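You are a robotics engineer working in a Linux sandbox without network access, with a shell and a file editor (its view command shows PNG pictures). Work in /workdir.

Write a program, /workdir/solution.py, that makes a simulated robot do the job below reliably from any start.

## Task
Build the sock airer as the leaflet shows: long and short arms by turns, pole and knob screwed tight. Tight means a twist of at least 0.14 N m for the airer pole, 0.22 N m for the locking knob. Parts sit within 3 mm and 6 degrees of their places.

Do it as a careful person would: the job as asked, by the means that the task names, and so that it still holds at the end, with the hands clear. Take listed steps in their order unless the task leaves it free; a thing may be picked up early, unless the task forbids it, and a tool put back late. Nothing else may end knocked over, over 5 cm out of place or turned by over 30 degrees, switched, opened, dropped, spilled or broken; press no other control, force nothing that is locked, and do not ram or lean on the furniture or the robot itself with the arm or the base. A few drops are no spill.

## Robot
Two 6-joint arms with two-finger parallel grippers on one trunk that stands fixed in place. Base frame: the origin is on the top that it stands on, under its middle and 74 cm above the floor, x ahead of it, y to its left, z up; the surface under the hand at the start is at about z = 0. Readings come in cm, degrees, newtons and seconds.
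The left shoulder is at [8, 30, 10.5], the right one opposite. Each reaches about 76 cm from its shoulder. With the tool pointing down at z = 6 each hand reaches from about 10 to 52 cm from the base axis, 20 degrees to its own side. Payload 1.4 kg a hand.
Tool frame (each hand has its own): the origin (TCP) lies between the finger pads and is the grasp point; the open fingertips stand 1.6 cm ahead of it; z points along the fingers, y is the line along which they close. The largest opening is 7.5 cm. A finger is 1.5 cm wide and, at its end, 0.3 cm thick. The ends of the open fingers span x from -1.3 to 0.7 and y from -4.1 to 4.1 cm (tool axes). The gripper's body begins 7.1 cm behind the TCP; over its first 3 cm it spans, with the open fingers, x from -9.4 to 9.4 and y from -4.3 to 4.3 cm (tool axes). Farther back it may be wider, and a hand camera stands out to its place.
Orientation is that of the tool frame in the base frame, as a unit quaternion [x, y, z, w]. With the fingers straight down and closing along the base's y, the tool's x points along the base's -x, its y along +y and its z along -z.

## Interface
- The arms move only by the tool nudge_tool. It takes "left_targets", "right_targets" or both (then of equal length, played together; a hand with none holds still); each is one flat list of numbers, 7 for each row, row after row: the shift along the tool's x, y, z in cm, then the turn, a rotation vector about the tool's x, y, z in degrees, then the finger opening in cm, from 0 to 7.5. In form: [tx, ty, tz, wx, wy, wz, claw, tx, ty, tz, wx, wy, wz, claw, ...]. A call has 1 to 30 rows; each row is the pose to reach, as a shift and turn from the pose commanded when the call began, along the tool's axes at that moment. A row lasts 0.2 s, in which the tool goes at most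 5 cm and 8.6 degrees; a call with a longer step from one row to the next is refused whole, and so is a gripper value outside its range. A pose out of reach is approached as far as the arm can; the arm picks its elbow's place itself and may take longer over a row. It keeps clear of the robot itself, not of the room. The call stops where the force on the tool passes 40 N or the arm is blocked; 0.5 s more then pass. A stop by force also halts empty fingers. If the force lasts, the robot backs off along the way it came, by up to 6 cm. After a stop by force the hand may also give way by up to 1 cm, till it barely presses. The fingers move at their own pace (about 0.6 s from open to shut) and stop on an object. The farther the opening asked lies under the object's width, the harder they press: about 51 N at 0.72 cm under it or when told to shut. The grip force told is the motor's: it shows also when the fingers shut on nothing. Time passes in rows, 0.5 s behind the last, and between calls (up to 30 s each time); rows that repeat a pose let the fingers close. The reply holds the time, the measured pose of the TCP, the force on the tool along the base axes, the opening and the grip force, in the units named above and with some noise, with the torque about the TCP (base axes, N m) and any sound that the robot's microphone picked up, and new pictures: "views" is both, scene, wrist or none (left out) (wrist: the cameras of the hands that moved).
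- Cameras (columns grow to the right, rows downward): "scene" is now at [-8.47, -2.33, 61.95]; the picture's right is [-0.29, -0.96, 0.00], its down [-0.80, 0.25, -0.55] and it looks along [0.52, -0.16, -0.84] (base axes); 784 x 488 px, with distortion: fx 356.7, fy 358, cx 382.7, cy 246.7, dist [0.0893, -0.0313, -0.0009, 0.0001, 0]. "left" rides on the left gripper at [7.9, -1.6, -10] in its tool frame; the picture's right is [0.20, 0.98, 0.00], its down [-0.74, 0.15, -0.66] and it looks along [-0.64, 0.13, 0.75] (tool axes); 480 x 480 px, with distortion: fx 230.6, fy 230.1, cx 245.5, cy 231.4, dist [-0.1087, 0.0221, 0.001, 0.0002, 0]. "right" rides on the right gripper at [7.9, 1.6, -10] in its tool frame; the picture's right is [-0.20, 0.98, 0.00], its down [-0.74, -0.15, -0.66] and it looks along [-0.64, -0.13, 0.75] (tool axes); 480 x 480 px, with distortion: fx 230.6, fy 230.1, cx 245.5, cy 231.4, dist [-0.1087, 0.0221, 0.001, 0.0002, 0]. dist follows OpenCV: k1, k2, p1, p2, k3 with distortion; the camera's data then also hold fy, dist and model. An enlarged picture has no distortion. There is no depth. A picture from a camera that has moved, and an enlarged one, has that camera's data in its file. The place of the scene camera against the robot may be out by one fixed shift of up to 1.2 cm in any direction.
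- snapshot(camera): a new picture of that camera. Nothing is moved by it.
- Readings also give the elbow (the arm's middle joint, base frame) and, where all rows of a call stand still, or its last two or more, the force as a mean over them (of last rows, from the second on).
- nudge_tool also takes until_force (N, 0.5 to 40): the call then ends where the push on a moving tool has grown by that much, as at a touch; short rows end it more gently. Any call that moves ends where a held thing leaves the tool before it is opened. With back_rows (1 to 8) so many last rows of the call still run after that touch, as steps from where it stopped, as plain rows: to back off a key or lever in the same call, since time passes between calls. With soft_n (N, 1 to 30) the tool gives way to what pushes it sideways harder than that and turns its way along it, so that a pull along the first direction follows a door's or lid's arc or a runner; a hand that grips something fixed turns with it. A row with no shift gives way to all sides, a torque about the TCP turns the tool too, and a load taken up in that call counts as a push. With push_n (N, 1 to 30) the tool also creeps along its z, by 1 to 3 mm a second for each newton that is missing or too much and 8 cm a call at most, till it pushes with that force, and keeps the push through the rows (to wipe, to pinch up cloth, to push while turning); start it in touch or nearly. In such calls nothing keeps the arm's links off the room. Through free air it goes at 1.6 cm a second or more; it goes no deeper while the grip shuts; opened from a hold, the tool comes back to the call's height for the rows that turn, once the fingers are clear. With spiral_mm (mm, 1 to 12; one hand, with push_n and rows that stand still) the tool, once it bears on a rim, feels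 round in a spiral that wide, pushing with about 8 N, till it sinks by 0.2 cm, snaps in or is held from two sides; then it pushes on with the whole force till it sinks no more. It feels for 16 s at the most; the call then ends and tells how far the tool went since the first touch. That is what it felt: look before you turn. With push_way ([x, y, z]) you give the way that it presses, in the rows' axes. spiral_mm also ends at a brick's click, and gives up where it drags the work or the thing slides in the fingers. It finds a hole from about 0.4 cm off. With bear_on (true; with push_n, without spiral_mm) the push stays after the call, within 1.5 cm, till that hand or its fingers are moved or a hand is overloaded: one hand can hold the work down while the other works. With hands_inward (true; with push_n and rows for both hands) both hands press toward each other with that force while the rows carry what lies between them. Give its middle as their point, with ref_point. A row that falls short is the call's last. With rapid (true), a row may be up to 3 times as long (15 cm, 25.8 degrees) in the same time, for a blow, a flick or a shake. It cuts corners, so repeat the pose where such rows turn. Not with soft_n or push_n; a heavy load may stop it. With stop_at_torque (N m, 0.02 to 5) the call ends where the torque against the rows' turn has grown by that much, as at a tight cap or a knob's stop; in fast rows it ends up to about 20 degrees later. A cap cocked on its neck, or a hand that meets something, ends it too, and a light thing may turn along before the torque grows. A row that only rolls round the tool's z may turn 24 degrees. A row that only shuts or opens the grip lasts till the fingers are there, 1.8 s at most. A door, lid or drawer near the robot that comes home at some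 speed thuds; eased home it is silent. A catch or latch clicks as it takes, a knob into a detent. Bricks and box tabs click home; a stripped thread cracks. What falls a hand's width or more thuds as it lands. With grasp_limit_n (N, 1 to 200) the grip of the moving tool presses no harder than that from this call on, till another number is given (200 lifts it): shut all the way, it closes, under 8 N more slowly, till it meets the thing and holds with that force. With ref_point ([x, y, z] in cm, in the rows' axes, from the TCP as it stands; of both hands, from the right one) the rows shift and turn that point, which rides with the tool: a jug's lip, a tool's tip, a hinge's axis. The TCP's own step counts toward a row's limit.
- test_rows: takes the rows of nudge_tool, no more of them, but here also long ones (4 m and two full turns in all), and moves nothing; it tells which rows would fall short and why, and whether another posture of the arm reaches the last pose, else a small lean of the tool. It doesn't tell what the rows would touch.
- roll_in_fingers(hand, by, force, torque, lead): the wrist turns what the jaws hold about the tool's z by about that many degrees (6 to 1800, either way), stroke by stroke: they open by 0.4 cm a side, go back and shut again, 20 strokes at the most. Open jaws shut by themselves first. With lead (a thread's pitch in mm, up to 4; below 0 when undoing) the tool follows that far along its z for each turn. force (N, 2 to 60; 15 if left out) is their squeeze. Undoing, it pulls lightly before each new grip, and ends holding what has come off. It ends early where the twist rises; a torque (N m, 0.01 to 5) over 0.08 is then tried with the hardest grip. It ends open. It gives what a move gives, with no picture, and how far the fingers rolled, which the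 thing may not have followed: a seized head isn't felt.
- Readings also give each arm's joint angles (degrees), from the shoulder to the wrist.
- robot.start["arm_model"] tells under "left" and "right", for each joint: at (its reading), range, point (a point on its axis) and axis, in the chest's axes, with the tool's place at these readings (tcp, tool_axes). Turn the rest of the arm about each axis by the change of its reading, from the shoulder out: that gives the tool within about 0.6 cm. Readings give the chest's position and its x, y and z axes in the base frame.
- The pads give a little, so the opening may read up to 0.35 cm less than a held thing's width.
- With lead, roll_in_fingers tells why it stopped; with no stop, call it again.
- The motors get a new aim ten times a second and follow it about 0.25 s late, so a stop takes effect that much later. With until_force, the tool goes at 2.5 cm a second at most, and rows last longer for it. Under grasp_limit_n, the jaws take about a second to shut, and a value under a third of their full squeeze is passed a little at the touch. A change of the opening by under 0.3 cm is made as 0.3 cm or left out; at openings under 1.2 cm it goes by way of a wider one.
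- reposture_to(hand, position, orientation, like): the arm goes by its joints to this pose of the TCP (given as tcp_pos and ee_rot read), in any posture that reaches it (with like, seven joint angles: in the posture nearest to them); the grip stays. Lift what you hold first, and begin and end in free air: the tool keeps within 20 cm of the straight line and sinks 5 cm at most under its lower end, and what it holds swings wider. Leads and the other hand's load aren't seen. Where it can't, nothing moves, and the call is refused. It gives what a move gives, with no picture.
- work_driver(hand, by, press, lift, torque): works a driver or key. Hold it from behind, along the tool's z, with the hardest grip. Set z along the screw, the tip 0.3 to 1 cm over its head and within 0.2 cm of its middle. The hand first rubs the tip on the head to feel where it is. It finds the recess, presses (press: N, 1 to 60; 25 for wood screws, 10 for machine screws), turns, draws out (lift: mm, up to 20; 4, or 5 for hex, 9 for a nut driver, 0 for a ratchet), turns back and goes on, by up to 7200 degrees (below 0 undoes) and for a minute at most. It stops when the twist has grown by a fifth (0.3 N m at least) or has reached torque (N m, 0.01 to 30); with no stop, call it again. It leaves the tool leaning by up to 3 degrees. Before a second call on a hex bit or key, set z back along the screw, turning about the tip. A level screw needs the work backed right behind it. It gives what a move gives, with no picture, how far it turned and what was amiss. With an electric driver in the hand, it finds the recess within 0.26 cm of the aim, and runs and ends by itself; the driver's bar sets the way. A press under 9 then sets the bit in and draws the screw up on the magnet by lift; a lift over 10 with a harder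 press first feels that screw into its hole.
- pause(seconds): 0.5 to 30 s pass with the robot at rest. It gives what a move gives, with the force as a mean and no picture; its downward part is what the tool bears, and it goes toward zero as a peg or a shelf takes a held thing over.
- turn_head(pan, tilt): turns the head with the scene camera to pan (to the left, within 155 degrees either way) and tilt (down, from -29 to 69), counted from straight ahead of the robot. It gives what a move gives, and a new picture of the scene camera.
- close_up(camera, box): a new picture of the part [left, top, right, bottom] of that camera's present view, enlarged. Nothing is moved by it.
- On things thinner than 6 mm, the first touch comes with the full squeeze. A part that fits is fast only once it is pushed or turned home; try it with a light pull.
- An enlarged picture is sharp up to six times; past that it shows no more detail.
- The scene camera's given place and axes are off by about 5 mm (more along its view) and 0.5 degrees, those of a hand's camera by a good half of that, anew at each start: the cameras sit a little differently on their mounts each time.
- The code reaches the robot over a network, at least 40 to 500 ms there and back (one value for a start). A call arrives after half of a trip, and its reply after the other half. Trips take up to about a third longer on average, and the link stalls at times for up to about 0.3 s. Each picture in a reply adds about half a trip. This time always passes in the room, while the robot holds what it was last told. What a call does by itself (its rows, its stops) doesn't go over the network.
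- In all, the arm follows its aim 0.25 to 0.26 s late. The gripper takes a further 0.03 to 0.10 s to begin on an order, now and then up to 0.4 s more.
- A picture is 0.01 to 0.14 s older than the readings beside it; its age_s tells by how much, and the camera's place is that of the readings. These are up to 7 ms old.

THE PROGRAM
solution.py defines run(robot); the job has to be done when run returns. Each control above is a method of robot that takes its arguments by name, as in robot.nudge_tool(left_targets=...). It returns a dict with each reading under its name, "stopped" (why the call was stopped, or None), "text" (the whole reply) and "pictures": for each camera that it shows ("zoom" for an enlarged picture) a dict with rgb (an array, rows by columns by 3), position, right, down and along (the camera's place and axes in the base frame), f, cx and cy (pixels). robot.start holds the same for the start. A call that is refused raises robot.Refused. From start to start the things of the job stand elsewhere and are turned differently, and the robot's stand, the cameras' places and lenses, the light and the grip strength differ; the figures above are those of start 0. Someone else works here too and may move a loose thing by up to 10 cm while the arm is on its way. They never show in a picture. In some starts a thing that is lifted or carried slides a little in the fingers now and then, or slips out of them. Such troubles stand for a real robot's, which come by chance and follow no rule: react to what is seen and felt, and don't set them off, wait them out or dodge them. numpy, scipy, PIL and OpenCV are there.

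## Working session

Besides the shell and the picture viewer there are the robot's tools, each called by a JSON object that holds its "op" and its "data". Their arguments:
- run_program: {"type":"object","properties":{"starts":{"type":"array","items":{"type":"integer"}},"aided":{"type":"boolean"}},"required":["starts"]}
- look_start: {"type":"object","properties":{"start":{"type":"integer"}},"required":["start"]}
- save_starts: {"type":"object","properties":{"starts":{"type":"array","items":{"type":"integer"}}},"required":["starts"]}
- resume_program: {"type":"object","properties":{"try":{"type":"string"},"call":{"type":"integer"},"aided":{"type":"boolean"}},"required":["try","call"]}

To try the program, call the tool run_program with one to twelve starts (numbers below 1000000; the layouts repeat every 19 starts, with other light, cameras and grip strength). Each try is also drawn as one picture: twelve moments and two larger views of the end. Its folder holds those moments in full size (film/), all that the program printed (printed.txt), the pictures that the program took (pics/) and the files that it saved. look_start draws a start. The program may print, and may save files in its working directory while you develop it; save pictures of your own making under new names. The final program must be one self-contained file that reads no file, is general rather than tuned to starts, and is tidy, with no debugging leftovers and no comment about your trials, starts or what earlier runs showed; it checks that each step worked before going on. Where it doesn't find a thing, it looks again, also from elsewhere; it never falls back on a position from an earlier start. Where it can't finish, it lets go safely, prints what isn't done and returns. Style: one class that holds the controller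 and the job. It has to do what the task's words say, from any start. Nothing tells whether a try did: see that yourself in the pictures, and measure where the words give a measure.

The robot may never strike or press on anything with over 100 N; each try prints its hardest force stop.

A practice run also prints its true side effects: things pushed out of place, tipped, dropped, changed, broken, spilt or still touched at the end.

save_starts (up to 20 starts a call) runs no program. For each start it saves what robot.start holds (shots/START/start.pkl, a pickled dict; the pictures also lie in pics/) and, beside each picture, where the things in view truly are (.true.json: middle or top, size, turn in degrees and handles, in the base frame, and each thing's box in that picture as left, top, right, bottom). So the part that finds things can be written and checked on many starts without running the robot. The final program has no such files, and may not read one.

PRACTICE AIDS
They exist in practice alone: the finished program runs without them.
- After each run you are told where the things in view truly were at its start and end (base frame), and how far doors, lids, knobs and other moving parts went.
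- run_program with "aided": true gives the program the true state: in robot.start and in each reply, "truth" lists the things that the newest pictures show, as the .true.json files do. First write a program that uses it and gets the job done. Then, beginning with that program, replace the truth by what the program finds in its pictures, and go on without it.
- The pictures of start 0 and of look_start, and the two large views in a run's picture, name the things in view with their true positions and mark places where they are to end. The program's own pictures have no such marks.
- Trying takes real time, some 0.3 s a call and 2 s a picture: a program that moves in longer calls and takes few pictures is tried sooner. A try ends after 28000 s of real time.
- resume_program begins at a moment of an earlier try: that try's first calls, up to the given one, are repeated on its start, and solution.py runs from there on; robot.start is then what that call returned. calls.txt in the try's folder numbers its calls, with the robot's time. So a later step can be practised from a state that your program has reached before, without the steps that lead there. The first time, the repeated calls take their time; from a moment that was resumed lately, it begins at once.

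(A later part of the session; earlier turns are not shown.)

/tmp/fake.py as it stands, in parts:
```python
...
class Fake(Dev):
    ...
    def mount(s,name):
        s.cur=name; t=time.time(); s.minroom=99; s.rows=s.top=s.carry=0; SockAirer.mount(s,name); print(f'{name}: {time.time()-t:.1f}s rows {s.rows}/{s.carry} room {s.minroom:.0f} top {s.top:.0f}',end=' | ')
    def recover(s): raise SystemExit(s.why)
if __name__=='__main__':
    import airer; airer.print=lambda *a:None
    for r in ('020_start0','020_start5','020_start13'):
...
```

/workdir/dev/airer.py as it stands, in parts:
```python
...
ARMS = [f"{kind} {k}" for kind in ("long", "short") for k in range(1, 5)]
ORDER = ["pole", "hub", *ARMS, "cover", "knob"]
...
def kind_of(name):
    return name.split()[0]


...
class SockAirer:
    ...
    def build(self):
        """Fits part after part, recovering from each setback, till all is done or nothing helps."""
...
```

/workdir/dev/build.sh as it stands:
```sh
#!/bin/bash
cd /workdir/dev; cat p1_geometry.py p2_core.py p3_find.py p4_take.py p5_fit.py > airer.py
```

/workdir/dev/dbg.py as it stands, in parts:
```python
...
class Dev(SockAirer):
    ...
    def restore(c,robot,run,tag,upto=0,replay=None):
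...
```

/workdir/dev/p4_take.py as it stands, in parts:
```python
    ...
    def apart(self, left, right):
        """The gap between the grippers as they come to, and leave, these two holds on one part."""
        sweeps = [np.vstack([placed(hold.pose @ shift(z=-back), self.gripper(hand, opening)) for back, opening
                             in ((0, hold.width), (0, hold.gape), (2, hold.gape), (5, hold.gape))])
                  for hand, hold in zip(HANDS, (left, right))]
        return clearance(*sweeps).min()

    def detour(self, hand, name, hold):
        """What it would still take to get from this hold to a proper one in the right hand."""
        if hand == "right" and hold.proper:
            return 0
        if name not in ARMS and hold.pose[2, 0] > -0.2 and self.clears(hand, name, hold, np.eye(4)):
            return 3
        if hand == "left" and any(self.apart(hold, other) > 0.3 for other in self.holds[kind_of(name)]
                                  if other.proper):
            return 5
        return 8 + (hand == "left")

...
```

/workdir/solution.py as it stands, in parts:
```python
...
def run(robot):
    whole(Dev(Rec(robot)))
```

```bash
cd /workdir; python3 - <<'E'
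p=open('dev/p4_take.py').read()
p=p.replace('''        if hand == "left" and any(self.apart(hold, other) > 0.3 for other in self.holds[kind_of(name)]
                                  if other.proper):
            return 5''','''        if hand == "left" and (name not in ARMS or self.apart(hold, self.holds["long"][0]) > 0.5):
            return 5''')
open('dev/p4_take.py','w').write(p)
p=open('/tmp/fake.py').read()
p=p.replace("def recover(s): raise SystemExit(s.why)","def recover(s): raise SystemExit(s.why)\n    def build(s):\n        for n in ORDER: s.mount(n)")
open('/tmp/fake.py','w').write(p)
E
dev/build.sh; python3 /tmp/fake.py 2>&1| tail -20
```

```text
pole: 7.4s rows 576/35 room 16 top 19 | hub: 9.9s rows 190/62 room 14 top 27 | long 1: 7.0s rows 82/37 room 8 top 24 | long 2: 6.2s rows 80/35 room 8 top 24 | long 3: 6.2s rows 78/34 room 8 top 24 | long 4: 4.3s rows 71/34 room 9 top 24 | short 1: 3.2s rows 83/40 room 8 top 24 | short 2: 3.0s rows 80/39 room 8 top 27 | short 3: 4.2s rows 83/40 room 8 top 27 | short 4: 4.7s rows 71/41 room 9 top 25 | cover: 2.2s rows 63/34 room 10 top 27 | knob: 3.7s rows 737/30 room 4 top 27 | 
pole: 6.8s rows 576/36 room 10 top 19 | hub: 5.0s rows 74/45 room 4 top 28 | long 1: 6.9s rows 77/35 room 9 top 24 | long 2: 7.2s rows 82/36 room 9 top 24 | long 3: 5.5s rows 77/34 room 9 top 24 | long 4: 6.3s rows 78/37 room 9 top 24 | short 1: 3.5s rows 82/39 room 9 top 25 | short 2: 4.4s rows 84/40 room 9 top 25 | short 3: 4.0s rows 85/41 room 9 top 26 | short 4: 5.1s rows 71/41 room 9 top 25 | cover: 2.3s rows 63/35 room 11 top 27 | knob: 2.7s rows 734/30 room 4 top 27 | 
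pole: 4.5s rows 576/35 room 16 top 19 | hub: 5.4s rows 78/45 room 17 top 27 | long 1: 7.0s rows 82/37 room 11 top 24 | long 2: 5.8s rows 80/35 room 8 top 24 | long 3: 5.3s rows 76/33 room 8 top 24 | long 4: 5.9s rows 72/34 room 9 top 24 | short 1: 3.3s rows 85/40 room 8 top 26 | short 2: 4.1s rows 86/41 room 8 top 26 | short 3: 3.0s rows 79/38 room 8 top 26 | short 4: 3.3s rows 67/40 room 9 top 25 | cover: 2.3s rows 64/34 room 14 top 27 | replay done
```

```bash
cd /workdir; cat > /tmp/a.py <<'E'
import sys; sys.path.insert(0,'/tmp')
from fake import *
import cProfile,pstats
s=Fake.restore(None,'020_start0','pole')
cProfile.run('for n in ORDER[:5]: s.mount(n)','/tmp/prof'); pstats.Stats('/tmp/prof').sort_stats('cumtime').print_stats('airer',14)
E
python3 /tmp/a.py | tail -20 | cut -c1-130; ps aux --sort=-%cpu | head -4 | cut -c1-150
```

```text
   List reduced from 354 to 91 due to restriction <'airer'>
   List reduced from 91 to 14 due to restriction <14>

   ncalls  tottime  percall  cumtime  percall filename:lineno(function)
        5    0.000    0.000   44.655    8.931 /workdir/dev/airer.py:1563(mount)
       14    0.002    0.000   43.105    3.079 /workdir/dev/airer.py:963(travel)
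       14    0.220    0.016   42.905    3.065 /workdir/dev/airer.py:926(route)
    44800    0.450    0.000   42.384    0.001 /workdir/dev/airer.py:933(free)
    45135   24.478    0.001   41.624    0.001 /workdir/dev/airer.py:917(gaps)
        5    0.000    0.000   26.450    5.290 /workdir/dev/airer.py:1430(start_in)
        5    0.000    0.000   17.725    3.545 /workdir/dev/airer.py:1368(fetch)
        6    0.001    0.000   15.211    2.535 /workdir/dev/airer.py:1229(pick)
    45149    0.637    0.000   13.722    0.000 /workdir/dev/airer.py:897(body)
       11    0.000    0.000    6.015    0.547 /workdir/dev/airer.py:983(park)
    47900    1.910    0.000    5.618    0.000 /workdir/dev/airer.py:593(forward)
    47762    0.054    0.000    2.144    0.000 /workdir/dev/airer.py:894(gripper)
    90366    0.476    0.000    2.133    0.000 /workdir/dev/airer.py:318(clearance)
    47762    0.500    0.000    2.091    0.000 /workdir/dev/airer.py:304(gripper_spheres)


USER       PID %CPU %MEM    VSZ   RSS TTY      STAT START   TIME COMMAND
root         1  0.2  0.3  65524 13360 ?        S<Ll 03:12   0:40 /process_api --firecracker-init --addr 0.0.0.0:2024 --max-ws-buffer-size 32768 --bloc
root      3876  0.1  0.0      0     0 ?        I    07:20   0:03 [kdamond.0]
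```

```bash
cd /workdir; ls; ls dev runs; wc -l dev/*.py; cat dev/build.sh
```

```text
dev
mont.py
ov
pics
runs
shots
solution.py
start0
dev:
__pycache__
airer.py
build.sh
c2.py
calib.py
calib2.py
dbg.py
ex.py
fing.py
fing2.py
geo.py
kerr.pkl
kerr.py
kin.py
kreg.py
p1_geometry.py
p1_v1.py
p2_core.py
p2_v1.py
p3_find.py
p3_job.py
p3_v1.py
p4_take.py
p5_fit.py
par.pkl
reach.py
rec.py
s007.py
s010.py

runs:
002_start2
003_start2
004_start2
005_start2
006_start2
007_start2
008_start2
009_start2
010_start2
011_start0
011_start11
011_start13
011_start15
011_start5
011_start8
012_start0
012_start1
012_start10
012_start11
012_start2
012_start3
012_start4
012_start5
012_start6
012_start7
012_start8
012_start9
013_start2
014_start2
015_start2
016_start2
017_start2
018_start2
019_start2
020_start0
020_start13
020_start5
020_start8
  1676 dev/airer.py
     9 dev/c2.py
    55 dev/calib.py
    83 dev/calib2.py
   101 dev/dbg.py
    23 dev/ex.py
    19 dev/fing.py
    28 dev/fing2.py
   135 dev/geo.py
    22 dev/kerr.py
    41 dev/kin.py
    27 dev/kreg.py
   544 dev/p1_geometry.py
   474 dev/p1_v1.py
   435 dev/p2_core.py
   384 dev/p2_v1.py
   179 dev/p3_find.py
   458 dev/p3_job.py
   458 dev/p3_v1.py
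   225 dev/p4_take.py
   293 dev/p5_fit.py
    17 dev/reach.py
    52 dev/rec.py
    33 dev/s007.py
    71 dev/s010.py
  5842 total
#!/bin/bash
cd /workdir/dev; cat p1_geometry.py p2_core.py p3_find.py p4_take.py p5_fit.py > airer.py
```

```bash
cd /workdir; cat dev/p1_geometry.py
```

```text
"""Builds the sock airer: pole, hub, four long arms, four short arms, cover and knob.

The parts are found by fitting models of their edges to enlarged pictures. One Kalman filter
holds the poses of all parts and the errors of the arms and cameras, so every look also
calibrates the robot. Lengths are in cm; angles are in degrees unless they are rotation vectors.
"""
from contextlib import suppress
from copy import copy
from itertools import islice, product, takewhile
from types import SimpleNamespace

import cv2
import numpy as np
from numpy.linalg import inv, norm
from scipy.spatial import ConvexHull, cKDTree
from scipy.spatial.distance import cdist
from scipy.spatial.transform import Rotation

HANDS = ("left", "right")
OTHER = {"left": "right", "right": "left"}
JOINTS = [0, 1, 3, 4, 5, 6]
AHEAD = [0.0, 25.0, 73.0, 82.0, 90.0, 0.0]
UP = np.array([0.0, 0.0, 1.0])
OPEN = 7.5
CORE = 48

# The bench (x and y) within its walls, and spheres (x, y, z, radius) round the head's post.
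BENCH = np.array([[0.0, -80.0], [70.0, 46.0]])
POST = np.vstack([[0, 0, 0, 5.5], np.linspace([0, 0, 4, 3.5], [-16, 0, 56, 3.5], 12), [-12, 0, 62, 9]])

# Heights on the parts, from each part's underside.
FOOT_BOSS, FOOT_TOP = 3.4, 4.56
POLE_SHOULDER, POLE_NECK, POLE_TOP = 13.0, 17.64, 18.84
HUB_SILL, HUB_TOP = 2.15, 3.14
COVER_FLANGE, COVER_TOP = 0.31, 1.22
KNOB_TOP = 3.1
# An arm's origin is the top of its root end; x runs along it.
ARM_BAR, ARM_TAB, ARM_WIDTH = 1.185, 3.08, 0.862
ARM_LENGTH = {"long": 14.185, "short": 10.75}
ARM_ROOT = 1.26
RACK_TOP = 4.2


def handling(point, depth, width, gape, tilts, base, seat, rim, clear, aside, tip=(0, 0, 0)):
    """The pads take a part round point, depth ahead of the TCP, opened to gape and at one of the tilts.
    It sits on its base at the height seat. Its tip meets the rim of its place this far over the seat,
    and is brought there at the height clear, the hand turned by aside from its line of reach."""
    return SimpleNamespace(**locals())


ARM = handling((4.4, 0, -0.6), 0.6, 0.88, 2.6, (30, 35), "hub", HUB_SILL + ARM_BAR, 2.885, 4.5, 32,
               tip=(0.39, 0, -ARM_TAB))
HANDLING = {
    "pole": handling((0, 0, 12.0), 0.0, 2.5, 6.5, (35,), "foot", FOOT_BOSS, 1.16, 3.5, 50),
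    "hub": handling((0, 0, 1.7), 0.7, 5.75, OPEN, (35, 30, 40), "pole", POLE_SHOULDER, 4.64, 7.0, -13),
    "long": ARM,
    "short": ARM,
    "cover": handling((0, 0, 1.0), 1.3, 3.0, 5.5, (35, 30, 40), "pole", 16.45, 1.19, 3.6, -13),
    "knob": handling((0, 0, 2.25), 0.9, 3.35, 6.0, (40, 36), "pole", 17.68, 1.16, 2.4, 40),
}
# Other ways to hold the round parts: height of the pads, depth, width, least and greatest tilt from above.
SPARE_HOLDS = {
    "pole": [(12.0, 0.9, 2.5, 50, 130), (5.0, 0.9, 2.5, 50, 130)],
    "hub": [(1.6, 0.7, 5.75, 0, 180)],
    "cover": [(1.0, 1.3, 3.0, 0, 40), (0.15, 1.0, 5.78, 140, 180)],
    "knob": [(2.25, 0.9, 3.35, 0, 130), (0.65, 1.1, 2.18, 140, 180)],
}
# Pitch in cm, and the twist in N m that counts as tight.
THREADS = {"pole": (0.125, 0.14), "knob": (0.1, 0.22)}
ARMS = [f"{kind} {k}" for kind in ("long", "short") for k in range(1, 5)]
ORDER = ["pole", "hub", *ARMS, "cover", "knob"]


# ---------------------------------------------------------------- poses

def unit(v):
    return v / norm(v, axis=-1, keepdims=True)


def rot(vector):
    return cv2.Rodrigues(np.asarray(vector, float))[0]


def pose(rotation=None, position=(0, 0, 0)):
    m = np.eye(4)
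    if rotation is not None:
        m[:3, :3] = rotation
    m[:3, 3] = position
    return m


def shift(x=0.0, y=0.0, z=0.0):
    return pose(None, (x, y, z))


def turn(axis, degrees):
    return pose(rot(np.eye(3)["xyz".index(axis)] * np.radians(degrees)))


def from_step(step):
    """Pose from a rotation vector and a shift."""
    return pose(rot(step[:3]), step[3:])


def to_step(m):
    return np.r_[Rotation.from_matrix(m[:3, :3]).as_rotvec(), m[:3, 3]]


def apply(m, points):
    return np.asarray(points, float) @ m[:3, :3].T + m[:3, 3]


def adjoint(m):
    r = m[:3, :3]
    return np.block([[r, 0 * r], [np.cross(m[:3, 3], r.T).T, r]])


def heading(m):
    return np.degrees(np.arctan2(m[1, 0], m[0, 0]))


def lean(m):
    return np.degrees(np.arccos(np.clip(m[2, 2], -1, 1)))


def wrap(angle, period=360.0):
    return (angle + period / 2) % period - period / 2


def upright(position, yaw=0.0):
    return shift(*position) @ turn("z", yaw)


def pointing(position, direction):
    """A frame whose z axis has this direction."""
    return pose(Rotation.align_vectors([direction], [UP])[0].as_matrix(), position)


def tool_pose(position, yaw, tilt):
    """Fingers down, swung forward by tilt toward the heading yaw, closing across it."""
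    return upright(position, yaw) @ turn("y", 180 - tilt)


def tool_yaw(m):
    return np.degrees(np.arctan2(-m[0, 1], m[1, 1]))


def arc(start, axis, degrees, rise=0.0):
    """Poses that take start round the z axis of the frame axis."""
    count = int(abs(degrees) // 6) + 1
    return [axis @ upright((0, 0, rise * t), degrees * t) @ inv(axis) @ start
            for t in np.arange(1, count + 1) / count]


def between(a, b, t):
    spin = to_step(inv(a) @ b)[:3]
    return pose(a[:3, :3] @ rot(spin * t), a[:3, 3] + t * (b[:3, 3] - a[:3, 3]))


# ---------------------------------------------------------------- models of the parts
# A shape has edge samples (point, tangent, normals of both faces) and convex solids (planes).

def hull(points):
    return np.unique(np.round(ConvexHull(points).equations, 6), axis=0)


def box(x, y, z):
    return hull([[a, b, c] for a in x for b in y for c in z])


def circle(count):
    a = np.arange(count) * 2 * np.pi / count
    return np.c_[np.cos(a), np.sin(a)]


def loft(outline, profile):
    """A solid made by scaling an outline along a profile of (scale, z)."""
    v = np.array([[[s * x, s * y, z] for x, y in outline] for s, z in profile])
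    after = np.roll(v, -1, 1)
    side = unit(np.cross(after[:-1] - v[:-1], v[1:] - v[:-1]))
    cap = np.zeros_like(v[:1]) + UP
    faces = np.concatenate([-cap, side, cap])
    lines = np.vstack([np.dstack([v, after, faces[:-1], faces[1:]]).reshape(-1, 12),
                       np.dstack([v[:-1], v[1:], side, np.roll(side, 1, 1)]).reshape(-1, 12)])
    counts = np.maximum(1, np.round(norm(lines[:, 3:6] - lines[:, :3], axis=1) / 0.14).astype(int))
    t = np.concatenate([(np.arange(n) + 0.5) / n for n in counts])[:, None]
    lines = np.repeat(lines, counts, 0)
    run = lines[:, 3:6] - lines[:, :3]
    edges = np.hstack([lines[:, :3] + t * run, unit(run), lines[:, 6:]])
    return edges, hull(v[:, ::1 + len(outline) // 24].reshape(-1, 3))


def lathe(*profile):
    return loft(circle(64), profile)


def rounded(radius, z, fillet):
    return [(radius - fillet * (1 - np.cos(a)), z - fillet * (1 - np.sin(a)))
            for a in np.radians([0, 25, 50, 75])]


def part_of(piece, low=-np.inf, high=np.inf):
    edges, solid = piece
    return edges[(edges[:, 2] > low + 1e-6) & (edges[:, 2] < high - 1e-6)], solid


def bore(radius, z):
    edges = part_of(lathe((radius, z - 0.1), (radius, z)), low=z - 0.01)[0]
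    edges[:, 6:9] *= -1
    return edges, None


def make_shape(pieces, colour, fillet=0.0, period=0):
    """period is the turn about z after which the part looks the same (0: round, 360: never).
    cloud holds points near the surface; sketch has CORE points inside and then the outermost ones."""
    edges = np.vstack([e for e, _ in pieces])
    solids = [s for _, s in pieces if s is not None]
    low, high = edges[:, :3].min(0), edges[:, :3].max(0)
    grid = np.stack(np.meshgrid(*map(np.linspace, low + 0.1, high - 0.1, (2 + (high - low) / 0.45).astype(int))), -1)
    rng = np.random.default_rng(0)
    grid = rng.permutation(grid.reshape(-1, 3))
    outermost = edges[np.unique((edges[:, :3] / (high - low) @ rng.normal(size=(3, 70))).argmax(0)), :3]
    depth = np.min([(grid @ planes[:, :3].T + planes[:, 3]).max(1) for planes in solids], 0)
    return SimpleNamespace(edges=edges, solids=solids, colour=colour, fillet=fillet, period=period,
                           cloud=grid[np.abs(depth + 0.15) < 0.3],
                           sketch=np.vstack([grid[depth <= np.percentile(depth[depth < 0], 70)][:CORE], outermost]),
                           middle=(low + high) / 2, radius=norm(edges[:, :3] - (low + high) / 2, axis=1).max())


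def prism(outline, width):
    """An outline in x and z, drawn out along y."""
    edges, planes = loft(outline, [(1, -width / 2), (1, width / 2)])
    stand = turn("x", 90)[:3, :3].T
    return (edges.reshape(-1, 4, 3) @ stand).reshape(-1, 12), np.c_[planes[:, :3] @ stand, planes[:, 3]]


def slab(x, z, width):
    return prism([(x[0], z[0]), (x[1], z[0]), (x[1], z[1]), (x[0], z[1])], width)


def hub_shape():
    half, radius, pocket = 0.497, 2.888, 2.083
    rim = np.sqrt(radius ** 2 - half ** 2)
    tooth = np.array([[half / np.tan(np.pi / 8), half], [rim, half], radius * circle(16)[1],
                      turn("z", 45)[:2, :2] @ [rim, -half]])
    sill = np.array([[pocket, -half], [rim, -half], [rim, half], [pocket, half]])
    pieces = [part_of(lathe((1.219, HUB_SILL), (1.219, HUB_TOP)), low=HUB_SILL), bore(0.629, HUB_TOP)]
    outline = []
    for k in range(8):
        spin = turn("z", 45 * k)[:2, :2].T
        outline += list(tooth[1:] @ spin)
        pieces.append(part_of(loft(tooth @ spin, [(1, HUB_SILL), (1, HUB_TOP)]), low=HUB_SILL))
        pieces.append((part_of(loft(sill @ spin, [(1, 2), (1, HUB_SILL)]), low=HUB_SILL - 0.01)[0], None))
    pieces.append(part_of(loft(outline, [(1, 0), (1, HUB_SILL)]), high=HUB_SILL))
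    return make_shape(pieces, "dark", fillet=0.016, period=45)


def arm_shape(length, colour):
    tab = [(0, 0), (0, 0.15 - ARM_TAB), (0.15, -ARM_TAB), (0.637, -ARM_TAB), (0.787, 0.15 - ARM_TAB)]
    lip = [(length, 0.68), (length - 0.475, 0.68), (length - 0.99, 0)]
    bar = [(0, 0), (0, -ARM_BAR), (length, -ARM_BAR), (length, 0)]
    edges = prism(tab + [(0.787, -ARM_BAR), bar[2]] + lip, ARM_WIDTH)[0]
    solids = [(edges[:0], prism(outline, ARM_WIDTH)[1]) for outline in (tab + [(0.787, 0)], bar, [bar[3]] + lip)]
    return make_shape([(edges, None), *solids], colour, fillet=0.036, period=360)


def make_shapes():
    lobes = circle(48) * (1 - 0.0325 * (1 - np.cos(np.arange(48) * np.pi / 3)))[:, None]
    return {
        "foot": make_shape([
            lathe((8.217, 0), (8.497, 0.28), *rounded(8.497, 1.325, 0.3), (1.59, 2.36)),
            lathe((1.59, 2.36), *rounded(1.59, FOOT_BOSS, 0.15)),
            lathe((0.392, FOOT_BOSS), (0.392, FOOT_TOP - 0.127), (0.265, FOOT_TOP))], "white"),
        "pole": make_shape([
            lathe((1.254, 0), *rounded(1.254, POLE_SHOULDER, 0.11)),
            lathe((0.6, POLE_SHOULDER), (0.6, POLE_NECK - 0.12), (0.48, POLE_NECK)),
            lathe((0.278, POLE_NECK), (0.278, POLE_TOP - 0.1), (0.18, POLE_TOP))], "white"),
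        "cover": make_shape([
            lathe((2.888, 0), (2.888, COVER_FLANGE)),
            lathe((1.494, COVER_FLANGE), (1.494, COVER_TOP)), bore(0.629, COVER_TOP)], "white", fillet=0.018),
        "knob": make_shape([
            lathe((1.088, 0), (1.088, 1.564)),
            loft(lobes, [(1.762, 1.564), *rounded(1.762, 2.815, 0.273), (0.8, 3.055), (0.1, KNOB_TOP)])],
            "blue", period=45),
        "hub": hub_shape(),
        "long": arm_shape(ARM_LENGTH["long"], "blue"),
        "short": arm_shape(ARM_LENGTH["short"], "white"),
        "rack": make_shape([slab((0.7, 10.4), (0, 1), 19.2), slab((2.3, 3.0), (1, 3.1), 17.2),
                            slab((8.8, 9.5), (1, 3.1), 17.2)], "wood", period=360),
        "board": make_shape([slab((-4, 4), (0, 0.8), 22)], "wood", period=360),
        "leaflet": make_shape([prism([(0, 0.3), (0.5, 0), (15.6, 26.2), (15.1, 26.5)], 42),
                               (np.zeros((0, 12)), slab((0.5, 19.3), (0, 0.3), 42)[1])], "paper", period=360),
    }


def gripper_solids(opening):
    """The fingers and the gripper's body in the tool frame, a little oversize."""
    finger = np.array([[0.9, -0.05, 1.8], [-1.0, -0.05, 1.8], [0.9, 0.35, 1.8], [-1.0, 0.35, 1.8],
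                       [0.5, 2.7, -4.6], [0.9, -0.05, -6.6], [0.9, 2.7, -6.6], [-6.5, -0.05, -6.6],
                       [-4.5, 2.7, -6.6]]) + [0, opening / 2, 0]
    return [hull(finger), hull(finger * [1, -1, 1]), box((-9, 0.9), (-5, 5), (-16, -5.9))]


def gripper_spheres(opening, camera):
    """Spheres round the fingers (the first 20), the gripper's body and its camera, in the tool frame."""
    finger = np.array([[0.4, 0.15, 1.3, 0.3], [-0.5, 0.15, 1.3, 0.3], [0.2, 0.3, 0.2, 0.5], [-1.0, 0.3, 0.1, 0.5],
                       [0, 0.6, -1.3, 0.8], [-1.7, 0.6, -1.4, 0.8], [-0.4, 1.0, -3.2, 1.2], [-2.7, 1.0, -3.4, 1.2],
                       [-0.7, 1.2, -5.2, 1.5], [-3.8, 1.2, -5.4, 1.5]]) + [0, opening / 2, 0, 0]
    body = [[x, y, -8.3, 2.0] for x in (-7.3, -4.3, -1.0) for y in (-3.2, 0, 3.2)]
    stalk = np.linspace([*camera + [0.3, 0, -0.5], 1.9], [1.0, 0, -12.5, 1.3], 4)
    return np.vstack([finger, finger * [1, -1, 1, 1], body, stalk, [-4.4, 0, -12.3, 3.2], [-4.4, 0, -16.6, 3.3]])


def placed(m, spheres):
    return np.c_[apply(m, spheres[:, :3]), spheres[:, 3]]


def clearance(some, others):
    """The gap from each of some spheres to the nearest of the others."""
    return (cdist(some[:, :3], others[:, :3]) - others[:, 3]).min(1) - some[:, 3]


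def make_holds(kind):
    """All ways to hold a part, each with the tool's pose on it. From a proper one it can be fitted."""
    how, holds = HANDLING[kind], []

    def add(pads, depth, width, gape, cost, proper=False):
        holds.append(SimpleNamespace(pose=pads @ shift(z=-depth), depth=depth, width=width, gape=gape,
                                     cost=cost, proper=proper))

    for rank, tilt in enumerate(how.tilts):
        for yaw in range(0, 360, 360 if kind in ARM_LENGTH else 45 if kind == "hub" else 15):
            add(tool_pose(how.point, yaw, tilt), how.depth, how.width, how.gape, rank / 10, proper=True)
    for height, depth, width, least, most in SPARE_HOLDS.get(kind, ()):
        for tilt, yaw in product({*range(least, most + 1, 10)}, range(0, 360, 15)):
            for sign in (1, -1) if tilt % 180 else (1,):
                add(tool_pose((0, 0, height), yaw, sign * tilt), depth, width, min(width + 2.5, OPEN),
                    0.2 * (sign < 0))
    if kind in ARM_LENGTH:
        stations = [x for x in (2.2, 4.4, 6.5, 8.6, 12.0) if x < ARM_LENGTH[kind] - 2]
        for x, roll, yaw, tilt in product(stations, range(0, 360, 90), (0, 180), (-30, -15, 0, 15, 30, 42)):
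            width, thickness = (ARM_BAR, ARM_WIDTH) if roll % 180 else (ARM_WIDTH, ARM_BAR)
            add(shift(x, 0, -ARM_BAR / 2) @ turn("x", roll) @ tool_pose((0, 0, 0), yaw, tilt),
                1.72 - thickness / 2 + 0.5 * np.tan(np.radians(abs(tilt))), width, width + 1.8,
                abs(tilt) / 100 + abs(x - 6.5) / 30)
    return holds


def lowest(shape, m):
    return apply(m, shape.edges[::3, :3])[:, 2].min()


def laid(shape, lie):
    """The part in this attitude on the bench, its middle over the origin."""
    return shift(*-apply(lie, shape.middle)[:2], -lowest(shape, lie)) @ lie


def tumbles(kind):
    """The attitudes in which a fallen part comes to rest."""
    if kind in ARM_LENGTH:
        slope = np.degrees(1 / (ARM_LENGTH[kind] - 0.5))
        return [turn("x", 90), turn("x", -90), turn("y", (ARM_TAB - ARM_BAR) * slope),
                turn("y", -0.68 * slope) @ turn("x", 180)]
    return [turn("y", tilt) for tilt in
            {"pole": (0, 90), "hub": (0, 180, 90), "cover": (0, 180), "knob": (0, 180, 90, 69)}[kind]]


# ---------------------------------------------------------------- pictures

def camera_pose(picture):
    axes = np.c_[picture["right"], picture["down"], picture["along"]]
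    return pose(Rotation.from_matrix(axes).as_matrix(), picture["position"])


def project(picture, points):
    """Pixels of points given in the camera's frame."""
    depth = np.maximum(points[..., 2], 0.1)
    x, y = points[..., 0] / depth, points[..., 1] / depth
    if "dist" in picture:
        k1, k2, p1, p2, _ = picture["dist"]
        r2 = np.minimum(x * x + y * y, 3)
        gain = 1 + k1 * r2 + k2 * r2 * r2
        x, y = (x * gain + 2 * p1 * x * y + p2 * (r2 + 2 * x * x),
                y * gain + p1 * (r2 + 2 * y * y) + 2 * p2 * x * y)
    return np.stack([picture["f"] * x + picture["cx"], picture.get("fy", picture["f"]) * y + picture["cy"]], -1)


def hidden(planes, eye, points):
    """Which lines of sight pass through a convex solid."""
    rays = points - eye
    slope = rays @ planes[:, :3].T
    cross = -(planes[:, :3] @ eye + planes[:, 3]) / np.where(np.abs(slope) < 1e-9, 1e-9, slope)
    enter = np.where(slope <= -1e-9, cross, 0).max(1, initial=0)
    leave = np.where(slope > -1e-9, cross, 1).min(1, initial=1)
    return (leave - enter) * norm(rays, axis=1) > 0.12


def contour(shape, seen_from, picture, screens=()):
    """Points and tangents of the edges that show. seen_from: the part in the camera's frame;
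    screens: (solids, their frame in the camera's) of whatever may be in front."""
    eye = inv(seen_from)[:3, 3]
    e = shape.edges
    sight = eye - e[:, :3]
    front, back = (sight * e[:, 6:9]).sum(1) > 0, (sight * e[:, 9:]).sum(1) > 0
    sharp = (e[:, 6:9] * e[:, 9:]).sum(1) < 0.75
    keep = np.flatnonzero((front != back) | (sharp & front))
    local = apply(seen_from, e[keep, :3])
    pixels = project(picture, local)
    inside = (local[:, 2] > 1) & (pixels > 4).all(1) & (pixels < np.array(picture["rgb"].shape[1::-1]) - 5).all(1)
    keep, pixels = keep[inside], pixels[inside]
    for solids, frame in [(shape.solids, seen_from), *screens]:
        back_to = inv(frame)
        points = apply(back_to @ seen_from, e[keep, :3])
        for planes in solids:
            shown = ~hidden(planes, back_to[:3, 3], points)
            keep, pixels, points = keep[shown], pixels[shown], points[shown]
    keep = keep[np.unique(np.round(pixels / 3) @ [1, 4096], return_index=True)[1]]
    e, sight = e[keep], sight[keep]
    bisector = e[:, 6:9] + e[:, 9:]
    graze = unit(np.cross(e[:, 3:6], sight))
    graze *= np.sign((graze * bisector).sum(1, keepdims=True))
    outward = np.where((front != back)[keep, None], graze, unit(bisector))
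    inset = outward - 2 * bisector / np.maximum((bisector ** 2).sum(1, keepdims=True), 2)
    return e[:, :3] + shape.fillet * sharp[keep, None] * inset, e[:, 3:6]


def outline_pixels(points, tangents, seen_from, picture):
    """Pixels of edge points, their normals, and how they move along those with the part's pose."""
    local = apply(seen_from, points)
    pixels = project(picture, local)
    slopes = np.stack([project(picture, local + 1e-3 * a) - pixels for a in seen_from[:3, :3].T], 2) / 1e-3
    along = unit(np.einsum("nij,nj->ni", slopes, tangents) + 1e-9)
    normals = np.c_[-along[:, 1], along[:, 0]]
    pull = np.einsum("ni,nij->nj", normals, slopes)
    return pixels, normals, np.c_[np.cross(points, pull), pull]


def find_edges(image, pixels, normals, reach):
    """Offset to the likeliest edge along each normal, and whether there is one."""
    steps = np.arange(-reach - 3, reach + 4)
    aside = np.c_[-normals[:, 1], normals[:, 0]][:, None, None] * np.linspace(-3, 3, 5)[:, None]
    grid = pixels[:, None, None] + normals[:, None, None] * steps[:, None, None] + aside
    grid = grid.astype(np.float32).reshape(len(pixels), -1, 2)
    strip = cv2.remap(image, grid[..., 0], grid[..., 1], cv2.INTER_LINEAR, borderMode=cv2.BORDER_REPLICATE)
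    strip = strip.reshape(len(pixels), len(steps), 5, 3).mean(2)
    slope = norm(2 * (strip[:, 3:-1] - strip[:, 1:-3]) + strip[:, 4:] - strip[:, :-4], axis=2) / 8
    middle, steps = slope[:, 1:-1], steps[3:-3]
    peaks = (middle >= slope[:, :-2]) & (middle > slope[:, 2:]) & (middle > 2)
    merit = peaks * np.sqrt(middle) * np.exp(-0.5 * (steps / (0.6 * reach)) ** 2)
    best, rows = merit.argmax(1), np.arange(len(pixels))
    before, top, after = (slope[rows, best + k] for k in range(3))
    fine = np.clip(0.5 * (before - after) / np.minimum(before - 2 * top + after, -1e-6), -0.5, 0.5)
    return steps[best] + fine, merit[rows, best] > 0


def edge_distances(rgb):
    """For each of 12 directions, every pixel's distance to an edge that runs that way."""
    smooth = cv2.GaussianBlur(rgb, (0, 0), 1.2)
    dx, dy = cv2.Sobel(smooth, cv2.CV_16S, 1, 0), cv2.Sobel(smooth, cv2.CV_16S, 0, 1)
    edges = cv2.Canny(dx, dy, 14, 28, L2gradient=True) > 0
    channel = np.hypot(dx, dy).argmax(2)[..., None]
    angle = np.arctan2(np.take_along_axis(dy, channel, 2), np.take_along_axis(dx, channel, 2))[..., 0]
    return np.stack([cv2.distanceTransform(
        np.uint8(~(edges & (np.abs(np.sin(angle - k * np.pi / 12)) < 0.26))), cv2.DIST_L2, 3) for k in range(12)])


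def search_pose(points, tangents, seen_from, spread, picture, distances):
    """Annealed random search for the step (in the part's frame, within the covariance spread)
    that lays the edges onto the picture's. Gives that step and its merit."""
    rng = np.random.default_rng(0)
    chosen = rng.permutation(len(points))[:150]
    points = points[chosen]
    normals = outline_pixels(points, tangents[chosen], seen_from, picture)[1]
    direction = np.round(np.arctan2(normals[:, 1], normals[:, 0]) / (np.pi / 12)).astype(int) % 12
    root = np.linalg.cholesky(spread + 1e-9 * np.eye(6))
    size = np.array(distances.shape[:0:-1])

    def pixels(trials):
        steps = trials @ root.T
        moved = points @ Rotation.from_rotvec(steps[:, :3]).as_matrix().transpose(0, 2, 1) + steps[:, None, 3:]
        return project(picture, apply(seen_from, moved))

    sway = (pixels(0.01 * np.eye(6)) - pixels(np.zeros((1, 6)))).reshape(6, -1) / 0.01
    sway = sway @ sway.T / len(points)
    blur = max(np.sqrt(np.trace(sway)) / 5, 2)
    trials = 1.3 * rng.normal(size=(1500, 6))
    while True:
        at = np.round(pixels(trials)).astype(int)
        clipped = np.clip(at, 0, size - 1)
        gap = distances[direction, clipped[..., 1], clipped[..., 0]]
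        merit = ((at == clipped).all(2) / (1 + (gap / blur) ** 2)).mean(1) - 0.003 * (trials ** 2).sum(1)
        best = trials[np.argsort(-merit)[:60]]
        if blur < 1.6:
            return root @ best[0], merit.max()
        blur *= 0.84
        jitter = np.linalg.cholesky(inv(6 * np.eye(6) + sway / (0.6 * blur) ** 2))
        trials = np.vstack([best, np.repeat(best, 12, 0) + rng.normal(size=(720, 6)) @ jitter.T])


def colour_maps(rgb):
    """How much each pixel looks like wood and like each colour of the things."""
    def ramp(values, low, high):
        return np.clip((values - low) / (high - low), 0, 1)

    smooth = cv2.GaussianBlur(rgb.astype(np.float32), (0, 0), 0.6)
    warmth = (smooth[..., 0] - smooth[..., 2]) / (smooth[..., 0] + smooth[..., 2] + 10)
    brown, light = warmth >= min(0.25, np.percentile(warmth, 90)), smooth.mean(2)
    warmth += 0.4 - np.median(warmth[brown])
    wood, blue = ramp(warmth, 0.18, 0.28), ramp(-warmth, 0.05, 0.2)
    grey, pale = 1 - wood - blue, ramp(light / np.median(light[brown]), 0.8, 1.05)
    return {"wood": wood, "blue": blue, "white": grey * pale, "dark": grey * (1 - pale),
            "paper": grey * ramp(light / np.percentile(light, 98.5), 0.72, 0.85)}


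def sample(image, pixels):
    at = np.round(pixels).astype(int)
    clipped = np.clip(at, 0, np.array(image.shape[::-1]) - 1)
    return image[clipped[..., 1], clipped[..., 0]] * (at == clipped).all(-1)


def likeness(picture, inside, around, sketches):
    """For sketches in the camera's frame: the mean of one map over each and of another round it."""
    pixels = project(picture, sketches)
    ways = circle(12)
    corners = np.take_along_axis(pixels, (pixels @ ways.T).argmax(1)[..., None], 1)
    corners += ways * (1.5 + picture["f"] * 0.4 / sketches[:, :1, 2:])
    sides = np.roll(corners, 1, 1) - corners
    ring = np.mean([sample(around, corners + t * sides) for t in (0.1, 0.3, 0.5, 0.7, 0.9)], 0)
    return sample(inside, pixels[:, :CORE]).mean(1) + np.average(ring, 1, norm(sides, axis=2))


def kind_of(name):
    return name.split()[0]


def sigmas(tilt, yaw, across, height):
    """Standard deviations of a pose, as a step."""
    return np.r_[np.radians([tilt, tilt, yaw]), across, across, height]


class Setback(Exception):
    """A step did not work out."""
```

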